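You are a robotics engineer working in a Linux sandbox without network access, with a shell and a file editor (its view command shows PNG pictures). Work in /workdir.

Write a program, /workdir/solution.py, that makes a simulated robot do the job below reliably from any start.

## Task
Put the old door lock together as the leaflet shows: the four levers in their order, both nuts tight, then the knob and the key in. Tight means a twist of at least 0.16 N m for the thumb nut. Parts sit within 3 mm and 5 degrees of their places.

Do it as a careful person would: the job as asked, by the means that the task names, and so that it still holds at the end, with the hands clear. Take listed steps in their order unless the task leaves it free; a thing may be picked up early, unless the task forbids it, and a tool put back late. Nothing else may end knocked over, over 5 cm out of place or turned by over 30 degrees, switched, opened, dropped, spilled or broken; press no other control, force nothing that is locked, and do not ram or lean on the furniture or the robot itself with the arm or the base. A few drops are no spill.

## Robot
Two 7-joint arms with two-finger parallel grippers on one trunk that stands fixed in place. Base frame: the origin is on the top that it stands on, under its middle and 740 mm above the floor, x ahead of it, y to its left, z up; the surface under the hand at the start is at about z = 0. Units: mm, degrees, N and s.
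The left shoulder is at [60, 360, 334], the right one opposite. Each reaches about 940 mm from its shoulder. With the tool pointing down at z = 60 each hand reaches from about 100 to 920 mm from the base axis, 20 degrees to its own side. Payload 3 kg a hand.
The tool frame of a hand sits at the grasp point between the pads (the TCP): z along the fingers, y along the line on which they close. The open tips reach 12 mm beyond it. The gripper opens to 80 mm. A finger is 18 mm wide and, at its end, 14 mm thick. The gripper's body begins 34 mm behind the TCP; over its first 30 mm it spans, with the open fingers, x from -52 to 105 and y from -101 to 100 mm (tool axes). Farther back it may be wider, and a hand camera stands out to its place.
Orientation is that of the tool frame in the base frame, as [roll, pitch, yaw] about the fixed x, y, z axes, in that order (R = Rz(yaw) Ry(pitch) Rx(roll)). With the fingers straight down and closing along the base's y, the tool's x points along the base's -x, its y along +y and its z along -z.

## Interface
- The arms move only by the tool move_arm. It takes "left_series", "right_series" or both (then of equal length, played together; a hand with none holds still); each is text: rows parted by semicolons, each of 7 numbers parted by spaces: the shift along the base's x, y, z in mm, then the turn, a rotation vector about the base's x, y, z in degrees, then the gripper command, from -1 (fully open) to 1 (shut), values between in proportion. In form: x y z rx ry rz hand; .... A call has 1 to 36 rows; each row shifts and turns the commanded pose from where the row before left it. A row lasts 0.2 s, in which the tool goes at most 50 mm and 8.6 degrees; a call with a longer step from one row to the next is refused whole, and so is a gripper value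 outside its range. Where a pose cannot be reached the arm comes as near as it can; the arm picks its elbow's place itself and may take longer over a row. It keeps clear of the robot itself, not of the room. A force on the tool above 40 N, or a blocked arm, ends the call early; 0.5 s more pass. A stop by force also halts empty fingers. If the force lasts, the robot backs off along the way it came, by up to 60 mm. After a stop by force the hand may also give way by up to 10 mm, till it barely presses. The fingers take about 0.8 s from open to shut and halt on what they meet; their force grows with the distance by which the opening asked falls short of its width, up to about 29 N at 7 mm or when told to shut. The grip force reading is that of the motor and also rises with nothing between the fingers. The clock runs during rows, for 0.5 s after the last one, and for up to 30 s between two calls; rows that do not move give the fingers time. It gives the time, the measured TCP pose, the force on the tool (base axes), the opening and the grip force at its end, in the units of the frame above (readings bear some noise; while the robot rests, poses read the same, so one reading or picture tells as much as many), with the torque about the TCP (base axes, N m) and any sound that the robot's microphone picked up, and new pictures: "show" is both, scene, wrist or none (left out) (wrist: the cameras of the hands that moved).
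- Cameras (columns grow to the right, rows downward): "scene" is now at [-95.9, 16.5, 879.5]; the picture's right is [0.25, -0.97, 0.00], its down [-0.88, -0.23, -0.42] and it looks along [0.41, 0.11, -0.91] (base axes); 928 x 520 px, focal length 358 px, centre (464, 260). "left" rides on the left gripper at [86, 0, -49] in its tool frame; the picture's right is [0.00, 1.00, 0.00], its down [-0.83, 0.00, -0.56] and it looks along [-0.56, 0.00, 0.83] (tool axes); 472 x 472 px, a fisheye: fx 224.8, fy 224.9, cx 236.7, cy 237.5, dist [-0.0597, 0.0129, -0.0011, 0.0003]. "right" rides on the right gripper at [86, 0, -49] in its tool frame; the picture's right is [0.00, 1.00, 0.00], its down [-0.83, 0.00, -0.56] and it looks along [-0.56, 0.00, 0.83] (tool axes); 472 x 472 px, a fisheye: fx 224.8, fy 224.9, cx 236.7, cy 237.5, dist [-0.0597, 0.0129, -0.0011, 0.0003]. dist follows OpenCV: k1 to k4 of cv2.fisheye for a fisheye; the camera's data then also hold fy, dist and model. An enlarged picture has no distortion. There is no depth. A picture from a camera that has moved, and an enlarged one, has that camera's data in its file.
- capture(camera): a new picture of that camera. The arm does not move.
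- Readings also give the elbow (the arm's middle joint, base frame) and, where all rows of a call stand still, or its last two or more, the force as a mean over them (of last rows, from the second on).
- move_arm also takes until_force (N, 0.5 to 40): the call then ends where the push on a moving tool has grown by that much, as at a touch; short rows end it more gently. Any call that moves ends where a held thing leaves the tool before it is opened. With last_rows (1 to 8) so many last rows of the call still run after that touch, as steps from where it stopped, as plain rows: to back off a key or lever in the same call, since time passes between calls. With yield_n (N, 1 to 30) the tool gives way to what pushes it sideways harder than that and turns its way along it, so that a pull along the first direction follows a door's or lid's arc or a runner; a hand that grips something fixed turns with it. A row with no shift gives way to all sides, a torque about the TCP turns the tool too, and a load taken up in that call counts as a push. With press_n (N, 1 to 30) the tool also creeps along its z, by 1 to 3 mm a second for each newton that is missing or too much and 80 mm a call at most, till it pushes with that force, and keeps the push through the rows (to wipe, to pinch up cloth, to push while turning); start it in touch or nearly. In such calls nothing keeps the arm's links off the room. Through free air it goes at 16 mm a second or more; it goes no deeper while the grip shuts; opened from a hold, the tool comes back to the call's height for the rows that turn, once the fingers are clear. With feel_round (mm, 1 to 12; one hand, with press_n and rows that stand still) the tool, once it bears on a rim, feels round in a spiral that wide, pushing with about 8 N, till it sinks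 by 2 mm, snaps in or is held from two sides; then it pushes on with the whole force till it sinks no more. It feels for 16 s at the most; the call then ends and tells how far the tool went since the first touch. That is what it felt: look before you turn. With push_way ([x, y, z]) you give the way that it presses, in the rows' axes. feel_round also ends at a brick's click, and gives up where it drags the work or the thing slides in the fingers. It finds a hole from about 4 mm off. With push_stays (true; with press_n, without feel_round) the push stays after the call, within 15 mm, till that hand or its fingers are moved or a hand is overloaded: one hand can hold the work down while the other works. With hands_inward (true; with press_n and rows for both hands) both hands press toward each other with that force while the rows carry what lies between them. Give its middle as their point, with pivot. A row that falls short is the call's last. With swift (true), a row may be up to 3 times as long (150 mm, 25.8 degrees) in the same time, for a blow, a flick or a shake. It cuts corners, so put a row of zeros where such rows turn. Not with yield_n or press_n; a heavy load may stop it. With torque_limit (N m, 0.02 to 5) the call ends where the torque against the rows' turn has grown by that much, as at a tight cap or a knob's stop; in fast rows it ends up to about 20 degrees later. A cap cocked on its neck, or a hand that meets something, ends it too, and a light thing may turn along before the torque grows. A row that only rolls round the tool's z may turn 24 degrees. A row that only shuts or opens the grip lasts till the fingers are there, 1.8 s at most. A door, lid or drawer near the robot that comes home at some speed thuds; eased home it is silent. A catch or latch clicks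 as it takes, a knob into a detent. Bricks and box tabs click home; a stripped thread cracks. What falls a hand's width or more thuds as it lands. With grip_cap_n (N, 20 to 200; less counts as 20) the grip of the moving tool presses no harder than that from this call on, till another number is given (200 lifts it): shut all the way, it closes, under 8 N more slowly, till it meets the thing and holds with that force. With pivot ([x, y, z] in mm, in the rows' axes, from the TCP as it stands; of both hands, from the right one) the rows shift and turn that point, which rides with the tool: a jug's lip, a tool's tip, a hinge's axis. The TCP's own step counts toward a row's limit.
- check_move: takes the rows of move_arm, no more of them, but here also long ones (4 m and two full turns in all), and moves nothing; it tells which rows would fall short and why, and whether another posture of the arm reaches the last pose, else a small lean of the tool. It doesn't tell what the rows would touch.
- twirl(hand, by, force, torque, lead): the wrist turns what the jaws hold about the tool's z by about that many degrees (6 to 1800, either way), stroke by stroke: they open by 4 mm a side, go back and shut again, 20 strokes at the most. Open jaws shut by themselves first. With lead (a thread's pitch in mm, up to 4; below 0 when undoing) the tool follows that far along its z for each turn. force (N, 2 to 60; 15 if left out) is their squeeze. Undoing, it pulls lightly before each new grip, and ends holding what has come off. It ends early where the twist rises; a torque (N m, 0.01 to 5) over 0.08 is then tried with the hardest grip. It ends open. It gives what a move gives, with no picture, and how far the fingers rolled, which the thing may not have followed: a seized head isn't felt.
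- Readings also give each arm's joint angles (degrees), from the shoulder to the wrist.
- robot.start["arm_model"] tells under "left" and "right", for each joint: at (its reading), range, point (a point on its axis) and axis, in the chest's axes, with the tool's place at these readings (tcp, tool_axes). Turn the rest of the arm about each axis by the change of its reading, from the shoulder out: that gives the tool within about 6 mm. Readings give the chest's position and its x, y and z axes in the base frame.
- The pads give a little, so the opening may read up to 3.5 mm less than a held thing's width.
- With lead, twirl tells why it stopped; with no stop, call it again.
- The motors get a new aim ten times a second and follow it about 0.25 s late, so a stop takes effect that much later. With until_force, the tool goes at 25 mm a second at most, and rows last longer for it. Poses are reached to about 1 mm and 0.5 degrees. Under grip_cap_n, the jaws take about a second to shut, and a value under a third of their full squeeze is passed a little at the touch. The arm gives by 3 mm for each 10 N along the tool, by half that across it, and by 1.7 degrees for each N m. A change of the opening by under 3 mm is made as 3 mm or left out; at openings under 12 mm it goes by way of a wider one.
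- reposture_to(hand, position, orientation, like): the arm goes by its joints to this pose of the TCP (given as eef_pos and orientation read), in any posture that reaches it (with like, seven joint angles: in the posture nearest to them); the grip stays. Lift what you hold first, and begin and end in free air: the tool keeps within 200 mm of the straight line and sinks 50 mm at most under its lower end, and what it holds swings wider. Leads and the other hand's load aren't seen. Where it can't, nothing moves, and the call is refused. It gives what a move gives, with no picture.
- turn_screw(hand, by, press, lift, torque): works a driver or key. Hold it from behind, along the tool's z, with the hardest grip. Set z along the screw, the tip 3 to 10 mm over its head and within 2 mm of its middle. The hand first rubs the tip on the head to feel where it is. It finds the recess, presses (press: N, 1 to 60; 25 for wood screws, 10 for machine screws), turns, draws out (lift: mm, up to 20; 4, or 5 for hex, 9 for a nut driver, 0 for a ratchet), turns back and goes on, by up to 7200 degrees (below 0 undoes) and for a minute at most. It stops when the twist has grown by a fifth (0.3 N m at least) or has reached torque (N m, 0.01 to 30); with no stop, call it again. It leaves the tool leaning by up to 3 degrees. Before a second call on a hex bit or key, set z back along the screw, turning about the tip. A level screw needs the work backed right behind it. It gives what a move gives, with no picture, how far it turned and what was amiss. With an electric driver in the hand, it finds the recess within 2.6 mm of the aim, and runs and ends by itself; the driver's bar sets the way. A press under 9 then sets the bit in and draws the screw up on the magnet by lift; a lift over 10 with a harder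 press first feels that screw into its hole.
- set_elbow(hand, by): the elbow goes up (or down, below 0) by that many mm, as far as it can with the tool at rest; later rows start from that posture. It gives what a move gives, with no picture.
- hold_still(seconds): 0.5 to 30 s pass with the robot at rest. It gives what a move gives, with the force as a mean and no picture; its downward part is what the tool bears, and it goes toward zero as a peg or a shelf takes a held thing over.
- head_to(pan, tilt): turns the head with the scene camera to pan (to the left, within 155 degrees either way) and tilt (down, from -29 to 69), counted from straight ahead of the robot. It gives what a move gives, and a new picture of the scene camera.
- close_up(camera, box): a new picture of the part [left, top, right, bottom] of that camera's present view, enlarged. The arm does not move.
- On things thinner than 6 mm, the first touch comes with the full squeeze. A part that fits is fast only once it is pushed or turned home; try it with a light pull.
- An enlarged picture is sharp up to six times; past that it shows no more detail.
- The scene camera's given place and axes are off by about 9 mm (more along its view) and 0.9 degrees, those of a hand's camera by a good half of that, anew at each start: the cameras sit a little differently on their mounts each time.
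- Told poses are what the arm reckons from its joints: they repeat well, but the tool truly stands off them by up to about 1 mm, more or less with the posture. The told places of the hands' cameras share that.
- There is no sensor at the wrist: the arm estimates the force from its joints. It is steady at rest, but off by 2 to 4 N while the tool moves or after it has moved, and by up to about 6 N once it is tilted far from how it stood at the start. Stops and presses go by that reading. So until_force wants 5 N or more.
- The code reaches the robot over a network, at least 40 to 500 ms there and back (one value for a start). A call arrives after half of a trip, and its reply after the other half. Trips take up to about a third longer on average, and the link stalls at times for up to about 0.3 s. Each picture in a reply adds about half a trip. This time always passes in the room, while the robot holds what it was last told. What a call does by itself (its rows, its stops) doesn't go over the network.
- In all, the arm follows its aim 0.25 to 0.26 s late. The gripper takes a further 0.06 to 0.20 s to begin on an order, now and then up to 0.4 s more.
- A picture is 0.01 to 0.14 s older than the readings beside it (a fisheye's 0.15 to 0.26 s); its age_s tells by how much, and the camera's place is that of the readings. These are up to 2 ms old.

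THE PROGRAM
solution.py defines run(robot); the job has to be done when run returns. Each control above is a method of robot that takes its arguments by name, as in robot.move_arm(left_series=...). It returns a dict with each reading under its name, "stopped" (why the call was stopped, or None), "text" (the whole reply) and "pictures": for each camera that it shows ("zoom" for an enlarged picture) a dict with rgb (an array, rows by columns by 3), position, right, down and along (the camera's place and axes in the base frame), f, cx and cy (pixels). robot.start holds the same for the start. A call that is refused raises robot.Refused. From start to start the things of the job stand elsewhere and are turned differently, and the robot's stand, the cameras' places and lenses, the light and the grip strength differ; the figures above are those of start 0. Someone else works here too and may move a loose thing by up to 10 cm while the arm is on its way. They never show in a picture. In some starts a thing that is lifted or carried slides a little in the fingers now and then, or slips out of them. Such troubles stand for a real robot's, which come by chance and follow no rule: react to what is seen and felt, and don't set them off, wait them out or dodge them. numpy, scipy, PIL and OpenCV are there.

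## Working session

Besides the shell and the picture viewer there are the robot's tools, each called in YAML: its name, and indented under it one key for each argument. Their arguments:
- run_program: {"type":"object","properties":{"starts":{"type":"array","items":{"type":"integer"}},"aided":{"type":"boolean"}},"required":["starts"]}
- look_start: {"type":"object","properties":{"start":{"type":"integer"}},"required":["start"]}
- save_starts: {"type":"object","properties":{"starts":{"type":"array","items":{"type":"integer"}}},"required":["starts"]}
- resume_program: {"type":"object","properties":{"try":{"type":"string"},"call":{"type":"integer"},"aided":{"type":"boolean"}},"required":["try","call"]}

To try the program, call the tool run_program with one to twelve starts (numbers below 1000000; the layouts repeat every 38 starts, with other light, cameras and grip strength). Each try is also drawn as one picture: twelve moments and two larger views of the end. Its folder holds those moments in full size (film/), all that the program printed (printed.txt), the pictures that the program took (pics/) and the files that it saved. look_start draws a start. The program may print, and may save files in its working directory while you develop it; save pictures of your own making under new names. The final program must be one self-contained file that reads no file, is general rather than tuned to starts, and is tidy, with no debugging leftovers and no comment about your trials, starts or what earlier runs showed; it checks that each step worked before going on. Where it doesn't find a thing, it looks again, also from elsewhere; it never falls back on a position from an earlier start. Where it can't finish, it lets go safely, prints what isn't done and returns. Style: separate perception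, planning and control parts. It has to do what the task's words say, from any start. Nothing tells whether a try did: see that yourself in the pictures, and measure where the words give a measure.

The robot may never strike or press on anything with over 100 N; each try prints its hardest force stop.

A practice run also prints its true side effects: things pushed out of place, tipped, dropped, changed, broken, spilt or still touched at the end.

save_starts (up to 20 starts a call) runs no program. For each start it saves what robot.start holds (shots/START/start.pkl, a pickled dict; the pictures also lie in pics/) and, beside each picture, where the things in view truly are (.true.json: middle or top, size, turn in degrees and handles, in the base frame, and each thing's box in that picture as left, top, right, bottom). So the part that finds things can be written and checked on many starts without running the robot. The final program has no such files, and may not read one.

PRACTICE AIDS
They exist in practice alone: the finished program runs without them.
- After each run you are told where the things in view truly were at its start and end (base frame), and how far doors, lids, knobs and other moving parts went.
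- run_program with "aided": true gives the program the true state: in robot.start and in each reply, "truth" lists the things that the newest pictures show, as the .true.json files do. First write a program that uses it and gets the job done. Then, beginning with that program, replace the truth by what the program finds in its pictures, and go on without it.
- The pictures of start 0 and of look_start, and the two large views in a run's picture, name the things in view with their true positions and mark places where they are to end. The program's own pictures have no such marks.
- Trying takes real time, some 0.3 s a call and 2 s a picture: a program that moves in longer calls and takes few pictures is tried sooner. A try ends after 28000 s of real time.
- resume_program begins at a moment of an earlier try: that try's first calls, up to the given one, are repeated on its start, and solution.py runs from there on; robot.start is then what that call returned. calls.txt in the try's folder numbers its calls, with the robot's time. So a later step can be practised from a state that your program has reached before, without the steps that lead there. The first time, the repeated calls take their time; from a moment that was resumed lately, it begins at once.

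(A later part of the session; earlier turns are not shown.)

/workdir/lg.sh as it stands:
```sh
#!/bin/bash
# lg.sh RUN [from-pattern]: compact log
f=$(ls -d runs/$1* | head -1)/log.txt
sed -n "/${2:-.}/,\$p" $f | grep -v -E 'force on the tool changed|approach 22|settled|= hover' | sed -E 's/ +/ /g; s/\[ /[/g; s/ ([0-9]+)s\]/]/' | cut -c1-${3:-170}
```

```bash
cd /workdir && cat src/d2_scene.py && cat devtail.py off.py why.py tr.py sv.py | cut -c1-200
```

```text
SURE, SEEN, LIKELY = 0.7, 0.5, 0.35
# Till the table is seen, the hands keep to this rectangle (x0, x1, y0, y1).
NEAR_SPACE = (-100, 670, -400, 400)
LEVERS = (('brass', -20), ('steel', -18), ('copper', -16), ('black', -14))


def area_round(point, reach):
    return point[0] - reach, point[0] + reach, point[1] - reach, point[1] + reach


def best_of(found):
    return max(found, key=lambda item: item[0], default=(0.0, None))


class Scene:
    """The things on the table, in the order in which they are looked for, and where they are."""

    def __init__(self, shoulders):
        nut = nut_kind()
        kinds = {'robot': trunk_kind(shoulders), 'leaflet': leaflet_kind(), 'case': case_kind(), 'jig': jig_kind(),
                 'cover': cover_kind(), 'knob': knob_kind(), 'dead bolt': dead_bolt_kind(), 'latch': latch_kind(),
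                 **{f'{material} lever': lever_kind(material, gate) for material, gate in LEVERS},
                 'board': board_kind(), 'follower': follower_kind(), 'first nut': nut, 'second nut': nut,
                 'key block': key_block_kind(), 'key': key_kind()}
        self.things = {name: Thing(name, kind) for name, kind in kinds.items()}
        self['robot'].pose = np.eye(4)
        self.lock = [self['case'], self['jig']]
        self.socket = socket_shape()
        self.table = NEAR_SPACE
        self.cluttered = np.zeros((0, 3))

    def __getitem__(self, name):
        return self.things[name]

    def others(self, *without):
        return [thing for thing in self.things.values() if thing.pose is not None and thing not in without]

    def missing(self):
        return [thing for thing in self.things.values() if thing.pose is None]

    @property
    def ceiling(self):
        """The height under which a hand may meet something that is not known."""
        return max([70] + [thing.shape.corners[:, 2].max() + 20 for thing in self.missing()])

    def put(self, thing, pose):
        """Notes where a thing is; all that belongs to the lock goes with any of its parts."""
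        if thing in self.lock:
            for part in set(self.lock) - {thing}:
                part.pose = pose if part.pose is None else pose @ inverse(thing.pose) @ part.pose
        thing.pose = pose

    def end_table_behind_leaflet(self):
        """The leaflet stands at the back of the table, which bounds where the wall can be."""
        near, far, right, left = self.table
        self.table = near, np.clip(far, *self['leaflet'].pose[0, 3] + np.array([110, 235])), right, left

    def neighbours(self, thing, reach):
        """The loose things within reach of a thing, the nearest first."""
        tree = cKDTree(carry(thing.pose, thing.shape.cloud))
        gaps = {other: tree.query(carry(other.pose, thinned(other.shape.cloud, 400)))[0].min()
                for other in self.others(thing, *self.lock) if other.kind.loose}
        return sorted((other for other in gaps if gaps[other] < reach), key=gaps.get)

    def burdens(self, thing):
        """The loose things that lie on a thing."""
        def over(upper, lower):
            above = carry(lower.pose, thinned(lower.shape.skin, 400))[:, None] + np.arange(3, 40, 2)[:, None] * Z
            return np.sum(upper.shape.distance(carry(inverse(upper.pose), above)).min(1) < 0)
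        return [other for other in self.neighbours(thing, 25) if over(other, thing) > over(thing, other) + 1]

    def candidates(self, thing, views, area):
        """Poses that a thing may have according to the views, as (belief, pose): the usual ones first."""
        kind, others = thing.kind, self.others(thing, self['jig'] if thing is self['case'] else None)
        if thing is self['leaflet']:
            yield [find_leaflet(views[::max(len(views) // 4, 1)], area, others)]
            return
        if thing is self['key'] and self['key block'].pose is not None:
            steps = lattice(*[(-2, 0, 2)] * 3, [0], [0], (-10, 0, 10))
            yield [best_fit(kind.shape, stand, views, others, stand, (2, 2, 2, 2, 2, 6), steps, 1.0)
                   for stand in self['key block'].pose @ np.array([yaw(0), yaw(180)]) @ KEY_IN_BLOCK]
        yield search(kind, views, others, area, kind.rests[:1], 5)
        if len(kind.rests) > 1 or kind.leans:
            yield [(0.93 * score, pose) for score, pose in search(kind, views, others, area, kind.rests[1:] + kind.leans, 6)]

    def refine(self, thing, views):
        """Fits a thing to close views of it, trying all ways in which it can lie there; gives the belief."""
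        shape, span = thing.shape, (-6, -3, 0, 3, 6)
        found = [best_fit(shape, thing.pose, views, self.others(thing), shift(*thing.middle), thing.kind.slack,
                          lattice(span, span, span, [0], [0], span), 1.2)]
        if thing.kind.loose:
            found += itertools.chain(*self.candidates(thing, views, area_round(thing.middle, shape.radius + 20)))
        score, pose = best_of(found)
        log('refine', thing.name, score, pose, np.array(sorted(s for s, _ in found)[::-1][:6]))  #dev
        if score > SEEN:
            thing.pose = self.settled(thing, pose, views) if thing.kind.loose else pose
        return score

    def settled(self, thing, pose, views):
        """A pose that is nearly flat made quite flat, unless the views speak against it."""
        shape, others = thing.shape, self.others(thing)
        flat = thing.kind.rested(pose, 8)
        if flat is not pose:
            flat = fit(shape, flat, views, others, (3, 3, 0.02, 0.02, 0.02, 4), 2.0)
            log('flat?', belief(shape, flat, views, others), belief(shape, pose, views, others), flat)  #dev
            if belief(shape, flat, views, others) > belief(shape, pose, views, others) - 0.06:
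                pose = flat
        return thing.kind.rested(pose)

    def track(self, thing, views, frame, slack, *rounds):
        """Fits a thing near where it is thought to be, in rounds (spans in the frame's axes, blur) that
        look ever wider till it is clearly seen. Gives the pose, or None."""
        others, found = self.others(thing, self['jig'] if thing is self['case'] else None), []
        for spans, blur in rounds:
            steps = lattice(*[np.linspace(-span, span, 5) if span else [0] for span in spans])
            score, pose = best_fit(thing.shape, thing.pose, views, others, frame, slack, steps, blur)
            moved = norm(carry(pose, thing.shape.corners) - thing.corners).mean()
            found.append((score - 0.16 * soft_step(moved, 2, 10), pose))
            log('track', thing.name, found[-1][0], step_between(thing.pose @ shift(*thing.shape.middle), found[-1][1] @ shift(*thing.shape.middle)))  #dev
            if found[-1][0] > SURE:
                break
        score, pose = best_of(found)
        return pose if score > SEEN - 0.1 else None

    def lock_offset(self, views):
        """The move from where the lock is thought to be to where the views show it; none if they do not."""
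        part = self['cover' if self['cover'] in self.lock else 'case']
        pose = self.track(part, views, shift(*part.middle), (2, 2, 1.2, 0.3, 0.3, 0.6),
                          ((2, 2, 0, 0, 0, 0), 0.6), ((8, 8, 0, 0, 0, 3), 1.8))
        return np.eye(4) if pose is None else pose @ inverse(part.pose)

    def right_way_round(self, thing, pose, views):
        """Looks for the small parts that tell how the key and the knob are turned: the bit and the spindle."""
        if thing is self['key']:
            return max((pose, pose @ yaw(180)), key=lambda pose: belief(thing.shape, pose, views, self.others(thing)))
        if thing is self['knob']:
            head = Thing('head', Kind(Shape(thing.shape.solids[1:])))
            head.pose = pose
            fits = [fit(SPINDLE, pose @ yaw(angle), views, [head], (0.7, 0.7, 0.7, 0.3, 0.3, 8), 1.0, pose)
                    for angle in range(-40, 50, 10)]
            log('spindle', np.array([(heading(inverse(pose) @ f), belief(SPINDLE, f, views, [head])) for f in fits]).T)  #dev
            return best_of([(LIKELY, pose)] + [(belief(SPINDLE, fitted, views, [head]), fitted) for fitted in fits])[1]
        return pose

    def calibrate(self, views, pad_views):
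        """Corrects the cameras by views of the case from all sides and one each of its hand's shut pads."""
        case, cameras = self['case'], [view.camera for view in pad_views]
        for reach, blur in ((18, 1.8), (5, 0.8), (2.5, 0.5)):
            span = np.linspace(-reach, reach, 11)
            steps = lattice(span, span, span[2::3], [0], [0], span[4:7] / 2)
            fits = [(view, *best_fit(case.shape, case.pose, [view], [], shift(*case.middle),
                                     (6, 6, 6, 1.5, 1.5, 2), steps, blur)) for view in views]
            sightings = [(view, pose) for view, score, pose in fits if score > LIKELY + 0.1]
            if any(sum(view.camera is camera for view, _ in sightings) < 3 for camera in cameras):
                raise Trouble('the case is not seen well enough to correct the cameras')
            level = shift(*case.pose[:2, 3], JIG_HEIGHT) @ yaw(heading(case.pose))
            pads = [find_pads(view) if reach < 10 else None for view in pad_views]
            self.put(case, calibrate(cameras, sightings, level, pads))
        log('cal', np.array([score for _, score, _ in fits]), case.pose, *[c.correction for c in cameras])  #dev


# ---- development only ----
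import os as _os, pickle as _pickle, time as _time, warnings as _w
_w.filterwarnings('ignore', 'Gimbal')
np.set_printoptions(suppress=True, linewidth=220, precision=2)
_D = {'calls': 0, 'views': 0, 't0': _time.time()}
def _f(a):
    if isinstance(a, np.ndarray) and a.shape == (4, 4):
        e = Rotation.from_matrix(a[:3, :3]).as_euler('xyz', degrees=True)
        return '<%.1f %.1f %.1f | %.1f %.1f %.1f>' % (*a[:3, 3], *e)
    if isinstance(a, (float, np.floating)): return '%.2f' % a
    return str(a)
def log(*a):
    with open('log.txt', 'a') as f: f.write('[%d v%d %ds] ' % (_D['calls'], _D['views'], _time.time() - _D['t0']) + ' '.join(map(_f, a)) + '\n')
def watch(job):
    body, scene = job.body, job.scene
    _D.update(body=body, scene=scene, job=job); _os.makedirs('v', exist_ok=True)
    _pickle.dump({k: v for k, v in body.robot.start.items() if k != 'truth'}, open('start.pkl', 'wb'))
def snapshot():
    b, s = _D['body'], _D['scene']
    return dict(poses={n: t.pose for n, t in s.things.items()}, corr={h: c.correction for h, c in b.cameras.items()}, lock=[t.name for t in s.lock],
                loads={h: (t.name, g) for h, (t, g) in b.loads.items()}, commands=dict(b.commands), calls=_D['calls'], gaps=dict(b.gaps),
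                table=s.table, inspected={n: t.inspected for n, t in s.things.items()}, to_do=[t.name for t in _D['job'].to_do],
                state={k: v for k, v in b.state.items() if k not in ('pictures', 'truth', 'arm_model')})
def mark(name):
    _pickle.dump(snapshot(), open('state_%03d_%s.pkl' % (_D['calls'], name.replace(' ', '_')), 'wb')); log('=====', name)
_call = Body.call
def _logged_call(self, control, **arguments):
    if control != 'close_up' and _D.get('pending'):
        for k in _D.pop('pending'): _pickle.dump(snapshot(), open('v/%03d.after' % k, 'wb'))
    _D['calls'] += 1
    try: reply = _call(self, control, **arguments)
    except Slip as e: log('SLIP', e, self.state['stopped']); raise
    except Trouble as e: log('REFUSED', e, str(arguments)[:400], self.state['left_joint angles'], self.state['right_joint angles']); _D['calls'] -= 1; raise
    if reply.get('stopped'): log('stopped', control, reply['stopped'])
    with open('replies.txt', 'a') as f: f.write('#%d %s %s\n%s\n' % (_D['calls'], control, str(arguments)[:300], reply['text'][:2500].split('truth')[0]))
    if control == 'close_up':
        p = dict(reply['pictures']['zoom']); cv2.imwrite('v/%03d.png' % _D['views'], np.asarray(p.pop('rgb'))[..., ::-1])
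        h = arguments['camera']
        _pickle.dump(dict(pic=p, hand=h, tool=self.tool(h), opening=self.opening(h), before=snapshot(), truth=reply.get('truth')), open('v/%03d.pkl' % _D['views'], 'wb'))
        _D.setdefault('pending', []).append(_D['views']); _D['views'] += 1
    return reply
Body.call = _logged_call
_run = run
def _unplain(o):
    if isinstance(o, dict): return np.array(o['__a']) if '__a' in o else {k: _unplain(v) for k, v in o.items()}
    return [_unplain(v) for v in o] if isinstance(o, list) else o
def _resumed(robot):
    import base64
    st, start = _unplain(_pickle.loads(base64.b64decode(_SAVED)))
    class R:
        def __getattr__(self, k): return start if k == 'start' else getattr(robot, k)
    job = Job(R()); b, s = job.body, job.scene
    b.state = {**b.state, **st['state'], **robot.start}
    for n, p in st['poses'].items(): s[n].pose = p; s[n].inspected = st['inspected'][n]
    for h, c in st['corr'].items(): b.cameras[h].correction = c
    s.lock = [s[n] for n in st['lock']]; s.table = st['table']
    b.loads = {h: (s[n], g) for h, (n, g) in st['loads'].items()}; b.commands = st['commands']; b.gaps = st['gaps']
    job.to_do = [t for t in STEPS if t.name in st['to_do']]; _D['calls'] = st['calls']
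    job.lookout.explore = lambda: None
    return job
def run(robot):
    try:
        if '_SAVED' in globals(): globals().get('experiment', Job.run)(_resumed(robot))
        else: _run(robot)
    except Exception:
        import traceback; log(traceback.format_exc()); print(traceback.format_exc()[-700:])
    mark('end')
# offline job from a saved state: from off import *; job=offline('016',119)
from dv import *
exec(compile(source(),'sol','exec'))
def _f(a):
    if isinstance(a, np.ndarray) and a.shape == (4, 4):
        e = Rotation.from_matrix(a[:3, :3]).as_euler('xyz', degrees=True)
        return '<%.1f %.1f %.1f | %.1f %.1f %.1f>' % (*a[:3, 3], *e)
    if isinstance(a, (float, np.floating)): return '%.2f' % a
    return str(a)
def log(*a): print(*map(_f,a))
def mark(*a): pass
def watch(*a): pass
def rundir(run): return run if run.startswith('runs') else 'runs/'+run if os.path.isdir('runs/'+run) else sorted(glob.glob('runs/'+run+'*'))[0]
def apply(job,st):
    b,s=job.body,job.scene
    b.state={**b.state,**st['state']}
    for n,p in st['poses'].items():
        if n in s.things: s[n].pose=p; s[n].inspected=st['inspected'][n]
    for h,c in st['corr'].items(): b.cameras[h].correction=c
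    s.lock=[s[n] for n in st['lock']]; s.table=st['table']
    b.loads={h:(s[n],g) for h,(n,g) in st['loads'].items()}; b.commands=st['commands']; b.gaps=st['gaps']
    job.to_do=[t for t in STEPS if t.name in st['to_do']]
def offline(run,call=None,view=None):
    run=rundir(run)
    class R: start=pickle.load(open(run+'/start.pkl','rb'))
    job=Job(R); job.dir=run
    if call is not None: apply(job,pickle.load(open(sorted(glob.glob(run+'/state_%03d_*'%call))[0],'rb')))
    if view is not None: apply(job,pickle.load(open('%s/v/%03d.pkl'%(run,view),'rb'))['before'])
    return job
def view(job,k):
    d=pickle.load(open('%s/v/%03d.pkl'%(job.dir,k),'rb')); p=dict(d['pic']); p['rgb']=np.array(Image.open('%s/v/%03d.png'%(job.dir,k)).convert('RGB'))
    v=View(p,job.body.cameras[d['hand']],d['tool'],d['opening']); v.name='v%d %s'%(k,d['hand'][0]); v.d=d; return v
import sys; sys.path.insert(0,'/workdir')
from off import *
from off import _f
def why(job,name):
    P=job.planner; S=job.scene; th=S[name]; print(name,_f(th.pose))
    for hand in HANDS:
        mine=[o for o in P.offers(th) if o.hand==hand]; sp=SEAT_SPARE
        tools=th.pose@np.array([o.grip for o in mine]); op=np.array([o.width+2*sp for o in mine]); sl=180-lean(tools)
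        ok=(sl<62)&(gripper_height(tools,op)>0.3); room=P.room(hand,th)
        tools=tools[ok]; op=op[ok]; m=room.gripper_margin(tools,op,sp+1.5); block={}
        for o in S.others(th):
            mo=gripper_clearance(tools,op,carry(o.pose,thinned(o.shape.cloud,3000)),sp+1.5)
            if (mo<0.4).any(): block[o.name]=int((mo<0.4).sum())
        t2=tools[m>0.4]; n3=np.isfinite(P.stances(hand,t2,room,(STANDOFF*Z,-STANDOFF*t2[:,:3,2]))[1]).sum() if len(t2) else 0
        print(hand,'low ok',ok.sum(),'best margin %.1f'%m.max(initial=-99),block,'clear',len(t2),'final',n3)
if __name__=='__main__':
    job=offline(sys.argv[1],int(sys.argv[2])); why(job,sys.argv[3])
    for n in sys.argv[4:]: print(n,_f(job.scene[n].pose))
# tr.py RUN name from to: truth vs belief of a thing for each view
from off import *
from off import _f
run=rundir(sys.argv[1]); name=sys.argv[2]
S=Scene([(60,360,334),(60,-360,334)])
key={'first nut':'nut','second nut':'nut','follower':'follower','knob':'door knob','key':'door key','latch':'latch','cover':'cover','dead bolt':'dead bolt','case':'case'}.get(name,name.split()[0]+' lo
for k in range(int(sys.argv[3]),int(sys.argv[4])+1):
    d=pickle.load(open('%s/v/%03d.pkl'%(run,k),'rb'))
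    f='%s/v/%03d.after'%(run,k); st=pickle.load(open(f,'rb')) if os.path.exists(f) else d['before']
    p=st['poses'][name]; ts=[t for t in d['truth'] or [] if key in t['name']]
    mid=carry(p,S[name].shape.middle) if p is not None else np.zeros(3)
    t=min(ts,key=lambda t:norm(np.array(t['centre'])-mid)) if ts else None
    print(k,d['hand'][0],d['before']['calls'],'tool',_f(d['tool']),'bel',mid.round(1),'%.1f l%.1f'%(heading(p),lean(p)) if p is not None else '', 'true',(t['centre'],t['yaw'],t['tilt']) if t else None
# sv.py run 0-5,9 cols scale [plain | names,…]: overlays of the scene as known just after each view
from off import *
job=offline(sys.argv[1]); S=job.scene; run=job.dir
def after(k):
    f='%s/v/%03d.after'%(run,k)
    return pickle.load(open(f if os.path.exists(f) else sorted(glob.glob(run+'/state_*'))[-1],'rb'))
ks=[k for r in sys.argv[2].split(',') for k in range(int(r.split('-')[0]),int(r.split('-')[-1])+1)]
ims=[]; sc=float(sys.argv[4]); only=sys.argv[5].split(',') if len(sys.argv)>5 else None
for k in ks:
    apply(job,after(k)); v=view(job,k)
    ims.append(overlay(v,[(t.shape,t.pose) for t in S.others(S['robot'],S['jig']) if only is None or t.name in only],sc))
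mont(ims,'/tmp/a.png',int(sys.argv[3]),1)
```

```bash
cd /workdir && ./lg.sh 038_start3 "===== latch" 200 | head -70
```

```text
[298 v112] ===== latch
[298 v112] sits? latch [-143.33 366.75 -8.36 -37.67 84.41 33.71]
[298 v112] plan latch hand right <50.0 -9.5 3.8 | -90.0 0.0 0.0> 3.24 0.48 [70.11 33.11 -1.67 124.25 -2.42 24.22 -64.72] [69.2 -18.93 -2.8 144.9 -45.43 69.25 9.1 ]
[305 v113] track latch 0.81 [0.01 -0.13 -0.03 0.65 -0.58 0.22]
[307 v114] track latch 0.83 [0.07 0.31 0.16 0.37 -0.21 -0.02]
[309 v114] approach 0 False [0.42 -0.17 -0.18 0. 0.16 0.29]
[310 v114] gap 7.60 7.50
[312 v115] track latch 0.76 [1.14 -0.88 1.23 0.03 -0.02 -0.2 ]
[312 v115] then table <48.5 -8.3 3.8 | -90.0 -0.2 -0.0> <152.9 94.9 12.7 | -90.0 0.0 30.0>
[315 v116] place 0 123
[316 v117] track latch 0.73 [-0.28 -0.04 -0.24 0.17 0.12 -0.03]
[318 v117] set down True <153.1 94.4 6.4 | -90.1 0.5 30.6>
[324 v119] refine latch 0.79 <153.1 93.8 7.2 | -89.1 1.6 30.7> [0.79 0.58 0.58 0.41 0.41 0.39]
[324 v119] flat? 0.58 0.76 <153.1 93.6 7.7 | -90.0 0.0 30.7>
[324 v119] sits? latch [-222.94 280.71 -11.38 -90.04 52.82 92.96]
[324 v119] plan latch hand right <50.0 -9.5 3.8 | -90.0 0.0 0.0> 2.15 0.48 [72.38 29.57 1.88 134.06 2.9 16.96 -139.47] [69.2 -18.93 -2.8 144.9 -45.43 69.25 9.1 ]
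[327 v120] track latch 0.82 [-0.07 -0.27 -0.2 -0.63 -0.34 0.11]
[329 v121] track latch 0.79 [0.09 0.04 -0.11 -0.22 0.05 0.02]
[335 v121] approach 0 False [-0.89 0.56 0.16 0.15 0.09 -0.23]
[336 v121] gap 7.20 7.50
[338 v122] track latch 0.75 [0.7 0.39 -0.71 0.74 -0.47 0.07]
[338 v122] then hand <49.2 -9.5 3.8 | -90.4 0.1 0.8> <337.6 -1.1 293.4 | -50.7 -14.5 -105.0>
[341 v123] track latch 0.83 [-1.99 0.55 2.59 1.8 -0.17 1.38]
[344 v124] track latch 0.51 [2.98 -2.74 -0.53 -0.48 0.41 -1.63]
[344 v124] TROUBLE the latch is no longer where it was
[349 v125] place 0 116
[350 v126] track latch 0.66 [-0.62 -0.22 -4.04 1.35 -2.46 -0.13]
[350 v126] track latch 0.67 [0.42 0.19 0.66 -0.16 -0.03 -0.01]
[350 v126] track latch 0.67 [-0.12 -0.2 -0.75 0.04 -0.69 0.02]
[352 v126] set down True <152.8 94.4 7.6 | -90.1 0.5 30.4>
[358 v128] refine latch 0.81 <152.1 93.8 6.6 | -89.6 2.1 30.5> [0.81 0.73 0.73 0.56 0.53 0.53]
[358 v128] flat? 0.57 0.78 <152.1 93.8 7.7 | -90.0 0.0 30.6>
[358 v128] sits? latch [-223.95 280.8 -12.07 -90.23 53.63 92.83]
[358 v128] plan latch hand right <50.0 -9.5 3.8 | -90.0 0.0 0.0> 2.17 0.14 [72.55 29.77 1.8 133.65 2.81 17.81 -139.08] [52.29 -14.11 -3.51 137.42 -10.58 57.07 -88.55]
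[361 v129] track latch 0.82 [-0.17 -0.12 -0.04 -0.71 -0.25 -0.17]
[363 v130] track latch 0.76 [0.11 -0.03 0.07 0.19 -0.21 -0.05]
[365 v130] approach 0 False [-0.92 -0.42 0.13 -0.1 0.24 0.02]
[366 v130] gap 7.60 7.50
[368 v131] track latch 0.72 [1.46 1.11 0.54 1.02 0.34 -0.22]
[368 v131] then table <48.2 -8.8 3.8 | -91.1 -0.2 0.2> <150.0 94.1 12.7 | -90.0 0.0 0.0>
[370 v132] place 1 130
[371 v133] track latch 0.72 [0.56 -0.21 0.44 -0.1 -0.03 0.17]
[373 v133] set down True <149.3 94.1 6.4 | -90.0 0.2 -0.0>
[379 v135] refine latch 0.75 <148.5 93.9 6.2 | -90.4 2.3 0.1> [0.75 0.72 0.72 0.48 0.47 0.46]
[379 v135] flat? 0.55 0.75 <148.9 93.9 7.7 | -90.0 0.0 0.1>
[379 v135] sits? latch [-224.52 281.64 -12.53 -68.53 71.15 70.9 ]
[379 v135] plan latch hand right <50.0 -9.5 3.8 | -90.0 0.0 0.0> 2.26 0.14 [70.58 27.96 2.36 137.98 3.88 15.15 -111.14] [52.29 -14.11 -3.51 137.42 -10.58 57.07 -88.55]
[382 v136] track latch 0.79 [-0.66 0.07 0.13 -0.04 -0.11 0.04]
[384 v137] track latch 0.74 [-0.24 0.24 -0.07 0.21 0.14 -0.07]
[386 v137] approach 0 False [-0.12 0.44 0.13 -0.1 0.04 0.17]
[387 v137] gap 7.60 7.50
[389 v138] track latch 0.67 [1.42 -0.09 0.84 0.34 -0.42 0.03]
[389 v138] track latch 0.67 [1.42 -0.09 0.84 0.34 -0.42 0.03]
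[389 v138] track latch 0.67 [1.42 -0.09 0.84 0.34 -0.42 0.03]
[389 v138] then table <48.6 -8.3 3.9 | -90.3 0.0 0.4> <152.9 94.9 12.7 | -90.0 0.0 30.0>
[391 v139] place 0 123
[392 v140] track latch 0.70 [-0.27 0. -1.36 1.08 -0.75 -0.02]
[394 v140] set down False <152.9 94.5 5.8 | -90.0 0.6 30.6>
[400 v142] refine latch 0.82 <152.9 94.3 6.9 | -89.1 1.9 30.7> [0.82 0.73 0.73 0.52 0.45 0.4 ]
[400 v142] flat? 0.57 0.78 <152.7 94.1 7.7 | -90.0 0.0 30.6>
[400 v142] sits? latch [-223.14 281.21 -11.72 -89.93 53.08 93.12]
[400 v142] plan latch hand right <50.0 -9.5 3.8 | -90.0 0.0 0.0> 2.18 0.14 [72.2 29.71 2.06 133.84 3.18 17.21 -139.72] [52.29 -14.11 -3.51 137.42 -10.58 57.07 -88.55]
[403 v143] track latch 0.82 [-0.25 -0.28 -0.22 -1. -0.39 -0.08]
[405 v144] track latch 0.77 [-0.04 -0.04 0.16 0.11 -0.1 -0. ]
[407 v144] approach 0 False [0.22 0.54 -0.17 -0.29 0.06 -0.07]
[408 v144] gap 7.60 7.50
[410 v145] track latch 0.74 [0.51 0.51 0.22 -0.2 -0.48 -0.07]
[410 v145] then table <49.3 -9.0 3.7 | -89.6 -0.1 0.3> <152.9 94.9 12.7 | -90.0 0.0 30.0>
[412 v146] place 0 124
[413 v147] track latch 0.72 [-0.05 0.02 -0.03 -0. -0.06 -0.03]
```

```bash
cd /workdir && export OPENBLAS_NUM_THREADS=1 && ./lg.sh 038_start3 "^.413 v147" 170 | grep -v -E 'track|place |approach|flat|gap ' | head -40; python3 tr.py 038_start3 latch 121 124 | cut -c1-220; python3 sv.py 038_start3 121-124 4 0.8 latch
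```

```text
[415 v147] set down True <152.9 95.1 8.1 | -89.8 0.2 30.0>
[421 v149] refine latch 0.78 <152.6 94.8 7.6 | -89.1 1.8 30.2> [0.78 0.7 0.7 0.43 0.42 0.4 ]
[421 v149] sits? latch [-223.41 281.72 -11.02 -89.6 53.37 92.76]
[421 v149] plan latch hand right <50.0 -9.5 3.8 | -90.0 0.0 0.0> 2.18 0.14 [72.23 29.6 2.04 133.88 3.17 17.25 -139.2 ] [52.29 -14.11 -3.51 137.42 -10.58 57.07 -88.55]
[431 v152] then hand <50.4 -9.9 3.8 | -90.0 -0.0 0.4> <336.9 -5.1 296.1 | -90.6 -8.0 -36.7>
[435 v154] TROUBLE the latch is no longer where it was
[442 v156] set down True <152.2 93.9 7.2 | -89.8 0.3 30.2>
[448 v158] refine latch 0.80 <151.5 93.4 6.9 | -89.8 1.9 30.5> [0.8 0.72 0.72 0.72 0.72 0.51]
[448 v158] sits? latch [-224.56 280.38 -11.79 -90.45 53.58 92.56]
[448 v158] plan latch hand right <50.0 -9.5 3.8 | -90.0 0.0 0.0> 2.14 0.40 [72.92 29.64 1.52 133.78 2.38 17.8 -138.53] [31.25 -13.62 5.84 142.21 33.73 60.07 -97.68]
[458 v161] then table <48.9 -9.1 3.9 | -91.4 -0.1 0.2> <150.0 94.1 12.7 | -90.0 0.0 0.0>
[463 v163] set down False <150.4 94.4 7.2 | -89.7 0.6 -0.0>
[469 v165] refine latch 0.77 <149.3 93.6 6.2 | -90.1 2.1 0.1> [0.77 0.72 0.72 0.48 0.46 0.42]
[469 v165] sits? latch [-223.71 281.34 -12.54 -68.47 70.81 70.91]
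[469 v165] plan latch hand right <50.0 -9.5 3.8 | -90.0 0.0 0.0> 2.30 0.40 [70.58 27.92 2.28 138.18 3.72 14.71 -111.11] [31.25 -13.62 5.84 142.21 33.73 60.07 -97.68]
[479 v168] then table <48.3 -6.7 3.8 | -90.2 0.1 -2.2> <524.1 180.0 12.7 | -90.0 0.0 -90.0>
[485 v170] set down False <524.7 179.9 7.5 | -90.1 0.7 -90.1>
[494 v172] refine latch 0.64 <525.2 181.2 5.0 | -76.6 2.1 -90.1> [0.64 0.61 0.54 0.52 0.51 0.51]
[494 v172] sits? latch [156.82 362.81 -12.41 1.76 76.57 1.39]
[494 v172] plan latch hand right <67.9 -18.7 4.9 | 0.0 75.0 90.0> 7.56 0.37 [71.24 48.15 -26.61 110.64 -22.91 6.63 78.89] [37.5 -21.36 0.85 152.48 36.65 42.25 -9.49]
[502 v174] TROUBLE the latch is no longer where it was
[510 v176] refine latch 0.69 <525.2 181.3 5.1 | -76.3 2.4 -90.0> [0.69 0.64 0.62 0.54 0.53 0.52]
[510 v176] sits? latch [156.85 362.88 -12.3 1.94 76.29 1.55]
[510 v176] plan latch hand left <67.9 -18.7 4.9 | 0.0 75.0 90.0> 8.33 0.81 [73.51 44.97 -45.92 137.51 -35.98 -16.77 79.09] [28.67 -9.19 -7.63 151.13 73.81 94.21 -131.52]
[516 v178] TROUBLE the latch is no longer where it was
[520 v178] ===== end
121 r 338 tool <193.9 122.8 80.4 | -179.9 1.8 30.5> bel [150.3  99.6  75.8] 30.6 l89.5 true ([150.0, 99.0, 75.0], 31.0, 90)
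122 r 341 tool <323.2 -44.4 315.5 | -141.5 -14.0 -104.4> bel [338.2   0.2 302.8] -103.4 l52.4 true ([340.0, 0.0, 300.0], -104.0, 53)
123 l 344 tool <403.9 20.8 338.0 | -128.6 12.7 76.5> bel [337.9   0.5 302.8] -103.2 l52.4 true ([340.0, 0.0, 300.0], -104.0, 53)
124 r 349 tool <193.3 122.5 85.9 | 179.8 -1.7 29.8> bel [150.1 100.   80.8] 29.9 l90.0 true ([150.0, 100.0, 79.0], 30.0, 90)
```

View /tmp/a.png

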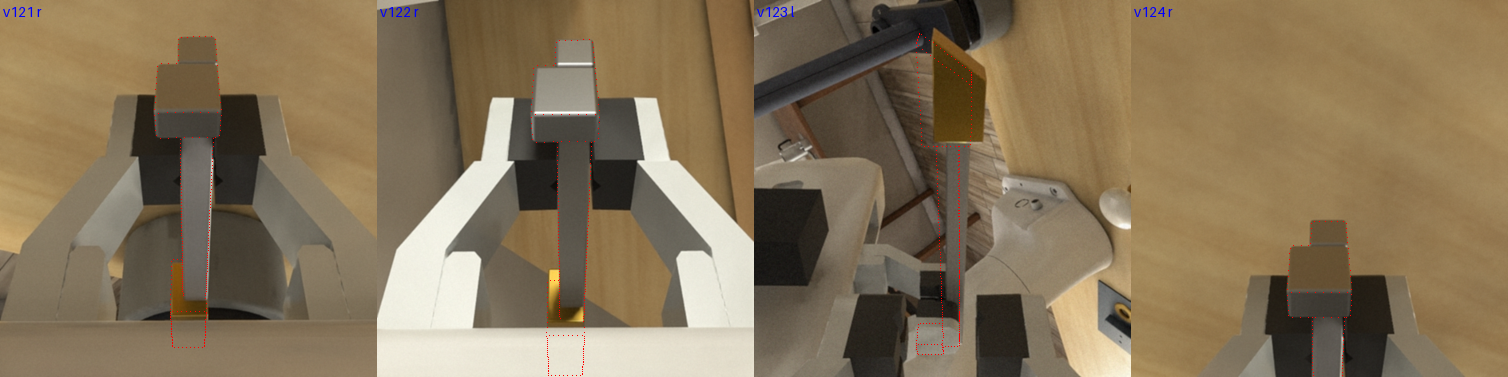

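```bash
cd /workdir && export OPENBLAS_NUM_THREADS=1 && ./lg.sh 038_start22 "===== follower" 150 | grep -v -E 'track|place |approach|flat|sits|candidate' | head -48
```

```text
[267 v101] ===== follower
[267 v101] plan follower seat right <0.0 0.0 23.5 | 180.0 0.0 90.0> 1.86 3.15 [15.34 20.19 -0.01 153.09 -0.01 6.73 -18.21] [37.34 13.84 -0.07 160.45 -
[276 v103] gap 16.60 18.10
[277 v103] SLIP the follower slipped out of the fingers stopped in row 5 (right hand): the held thing left the tool; the commanded pose is now the mea
[277 v103] TROUBLE the follower slipped out of the fingers
[287 v107] refine follower 0.71 <459.6 -272.2 7.8 | 91.2 84.1 31.2> [0.71 0.63 0.45 0.33 0.32 0.32]
[287 v107] plan follower table right <-5.5 -0.0 10.2 | -90.0 0.0 -90.0> 3.05 3.45 [5.73 23.82 6.03 153.27 9.21 -2.56 -28.14] [49.91 36.57 -1.37 120.54
[296 v109] gap 20.40 20.30
[298 v110] then table <-4.6 -0.4 9.8 | -90.0 0.1 -92.6> <449.0 90.1 14.0 | -90.0 84.4 -174.4>
[304 v112] set down True <448.6 90.0 8.5 | -90.9 84.4 -175.2>
[310 v114] refine follower 0.87 <449.7 89.7 8.9 | -90.8 78.6 -175.1> [0.87 0.81 0.45 0.33 0.31 0.31]
[310 v114] plan follower table right <-5.3 -1.4 10.2 | 90.0 0.0 105.0> 1.29 2.02 [50.9 37.63 -2.27 118.38 -2.76 21.28 -134.04] [43.16 39.28 4.19 110.8
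[320 v116] gap 20.40 20.30
[322 v117] then table <-4.5 -1.4 9.9 | 90.7 -0.1 104.9> <451.0 69.9 14.0 | -90.0 84.4 5.6>
[324 v117] SLIP the follower slipped out of the fingers stopped (right hand): the held thing left the tool; the commanded pose is now the measured one
[324 v117] TROUBLE the follower slipped out of the fingers
[333 v121] refine follower 0.83 <459.9 71.6 8.4 | -91.2 78.8 78.1> [0.83 0.71 0.43 0.42 0.41 0.38]
[333 v121] plan follower table left <-9.6 -0.7 19.8 | 0.0 -85.4 -175.9> 2.82 3.15 [41.04 27.78 -3.34 134.69 -6.37 24.89 33.58] [15.79 23.07 0.28 143.7
[345 v123] gap 16.30 18.10
[347 v124] then table <-9.9 -0.7 19.2 | 1.0 -85.6 -177.0> <500.1 241.0 14.0 | -90.0 84.4 95.6>
[353 v126] set down True <501.0 240.4 8.3 | -94.6 84.2 91.0>
[359 v128] refine follower 0.81 <500.7 240.9 9.1 | -94.0 78.9 92.0> [0.81 0.76 0.42 0.38 0.34 0.31]
[359 v128] plan follower table left <-5.5 -0.0 10.2 | -90.0 0.0 -90.0> 2.04 2.44 [26.8 25.95 -9.87 141.32 -20.39 17.89 -46.53] [16.47 24.67 -0.75 141.
[371 v130] gap 20.30 20.30
[373 v131] then table <-5.2 1.0 10.0 | -90.1 0.3 -89.4> <454.2 89.2 14.0 | -90.0 84.4 155.6>
[379 v133] set down True <453.7 89.8 8.9 | -90.8 84.4 155.0>
[385 v135] refine follower 0.90 <454.2 90.3 8.3 | -92.5 79.3 153.4> [0.9 0.81 0.42 0.38 0.33 0.31]
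[385 v135] plan follower table right <-5.3 -1.4 10.2 | 90.0 0.0 105.0> 1.37 2.16 [52.65 38.01 -3.67 117.38 -4.55 23.09 -101.9 ] [40.37 38.36 6.69 114.
[402 v137] gap 20.40 20.30
[403 v137] SLIP the follower slipped out of the fingers stopped in row 5 (right hand): the held thing left the tool; the commanded pose is now the mea
[403 v137] TROUBLE the follower slipped out of the fingers
[413 v141] refine follower 0.55 <455.2 90.9 7.2 | -49.4 88.6 -162.8> [0.55 0.45 0.44 0.42 0.36 0.35]
[413 v141] plan follower table right <-5.5 -0.0 10.2 | -90.0 0.0 -90.0> 1.11 1.51 [47.77 38.68 0.58 114.98 0.75 27.53 71.02] [49.91 36.57 -1.37 120.54
[421 v143] gap 20.40 20.30
[423 v144] then table <-5.3 -0.0 9.7 | -89.6 0.1 -89.1> <444.1 88.3 14.0 | -90.0 84.4 -144.4>
[428 v146] set down True <444.1 88.6 8.0 | -87.1 84.6 -141.0>
[434 v148] refine follower 0.60 <443.8 87.7 8.6 | -84.0 84.8 -138.2> [0.6 0.56 0.47 0.46 0.37 0.37]
[434 v148] plan follower table right <-5.5 -0.0 10.2 | -90.0 0.0 -90.0> 1.70 2.11 [47.35 39.24 0.86 112.18 1.16 34.09 11.3 ] [49.91 36.57 -1.37 120.54
[448 v150] gap 20.40 20.30
[450 v151] then table <-5.9 -0.8 9.9 | -89.9 0.1 -92.2> <451.0 69.9 14.0 | -90.0 84.4 5.6>
[457 v153] set down False <451.0 69.9 8.3 | -90.7 84.4 4.9>
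[463 v155] refine follower 0.64 <452.9 70.2 7.9 | -106.8 88.6 -12.2> [0.64 0.59 0.48 0.43 0.37 0.37]
[463 v155] plan follower table left <-5.5 0.0 10.2 | 90.0 0.0 90.0> 1.65 2.04 [36.3 28.16 -0.74 138.8 -1.09 11.73 41.38] [16.48 24.67 -0.75 141.37 -1.
[476 v157] gap 20.40 20.30
[478 v158] then table <-5.6 1.2 9.8 | 90.0 0.1 84.5> <494.2 249.2 14.0 | -90.0 84.4 155.6>
[479 v158] SLIP the follower slipped out of the fingers stopped (left hand): the held thing left the tool; the commanded pose is now the measured one
[479 v158] TROUBLE the follower slipped out of the fingers
[489 v162] refine follower 0.73 <390.1 104.7 9.2 | -88.4 79.5 -93.4> [0.73 0.4 0.36 0.36 0.35 0.35]
```

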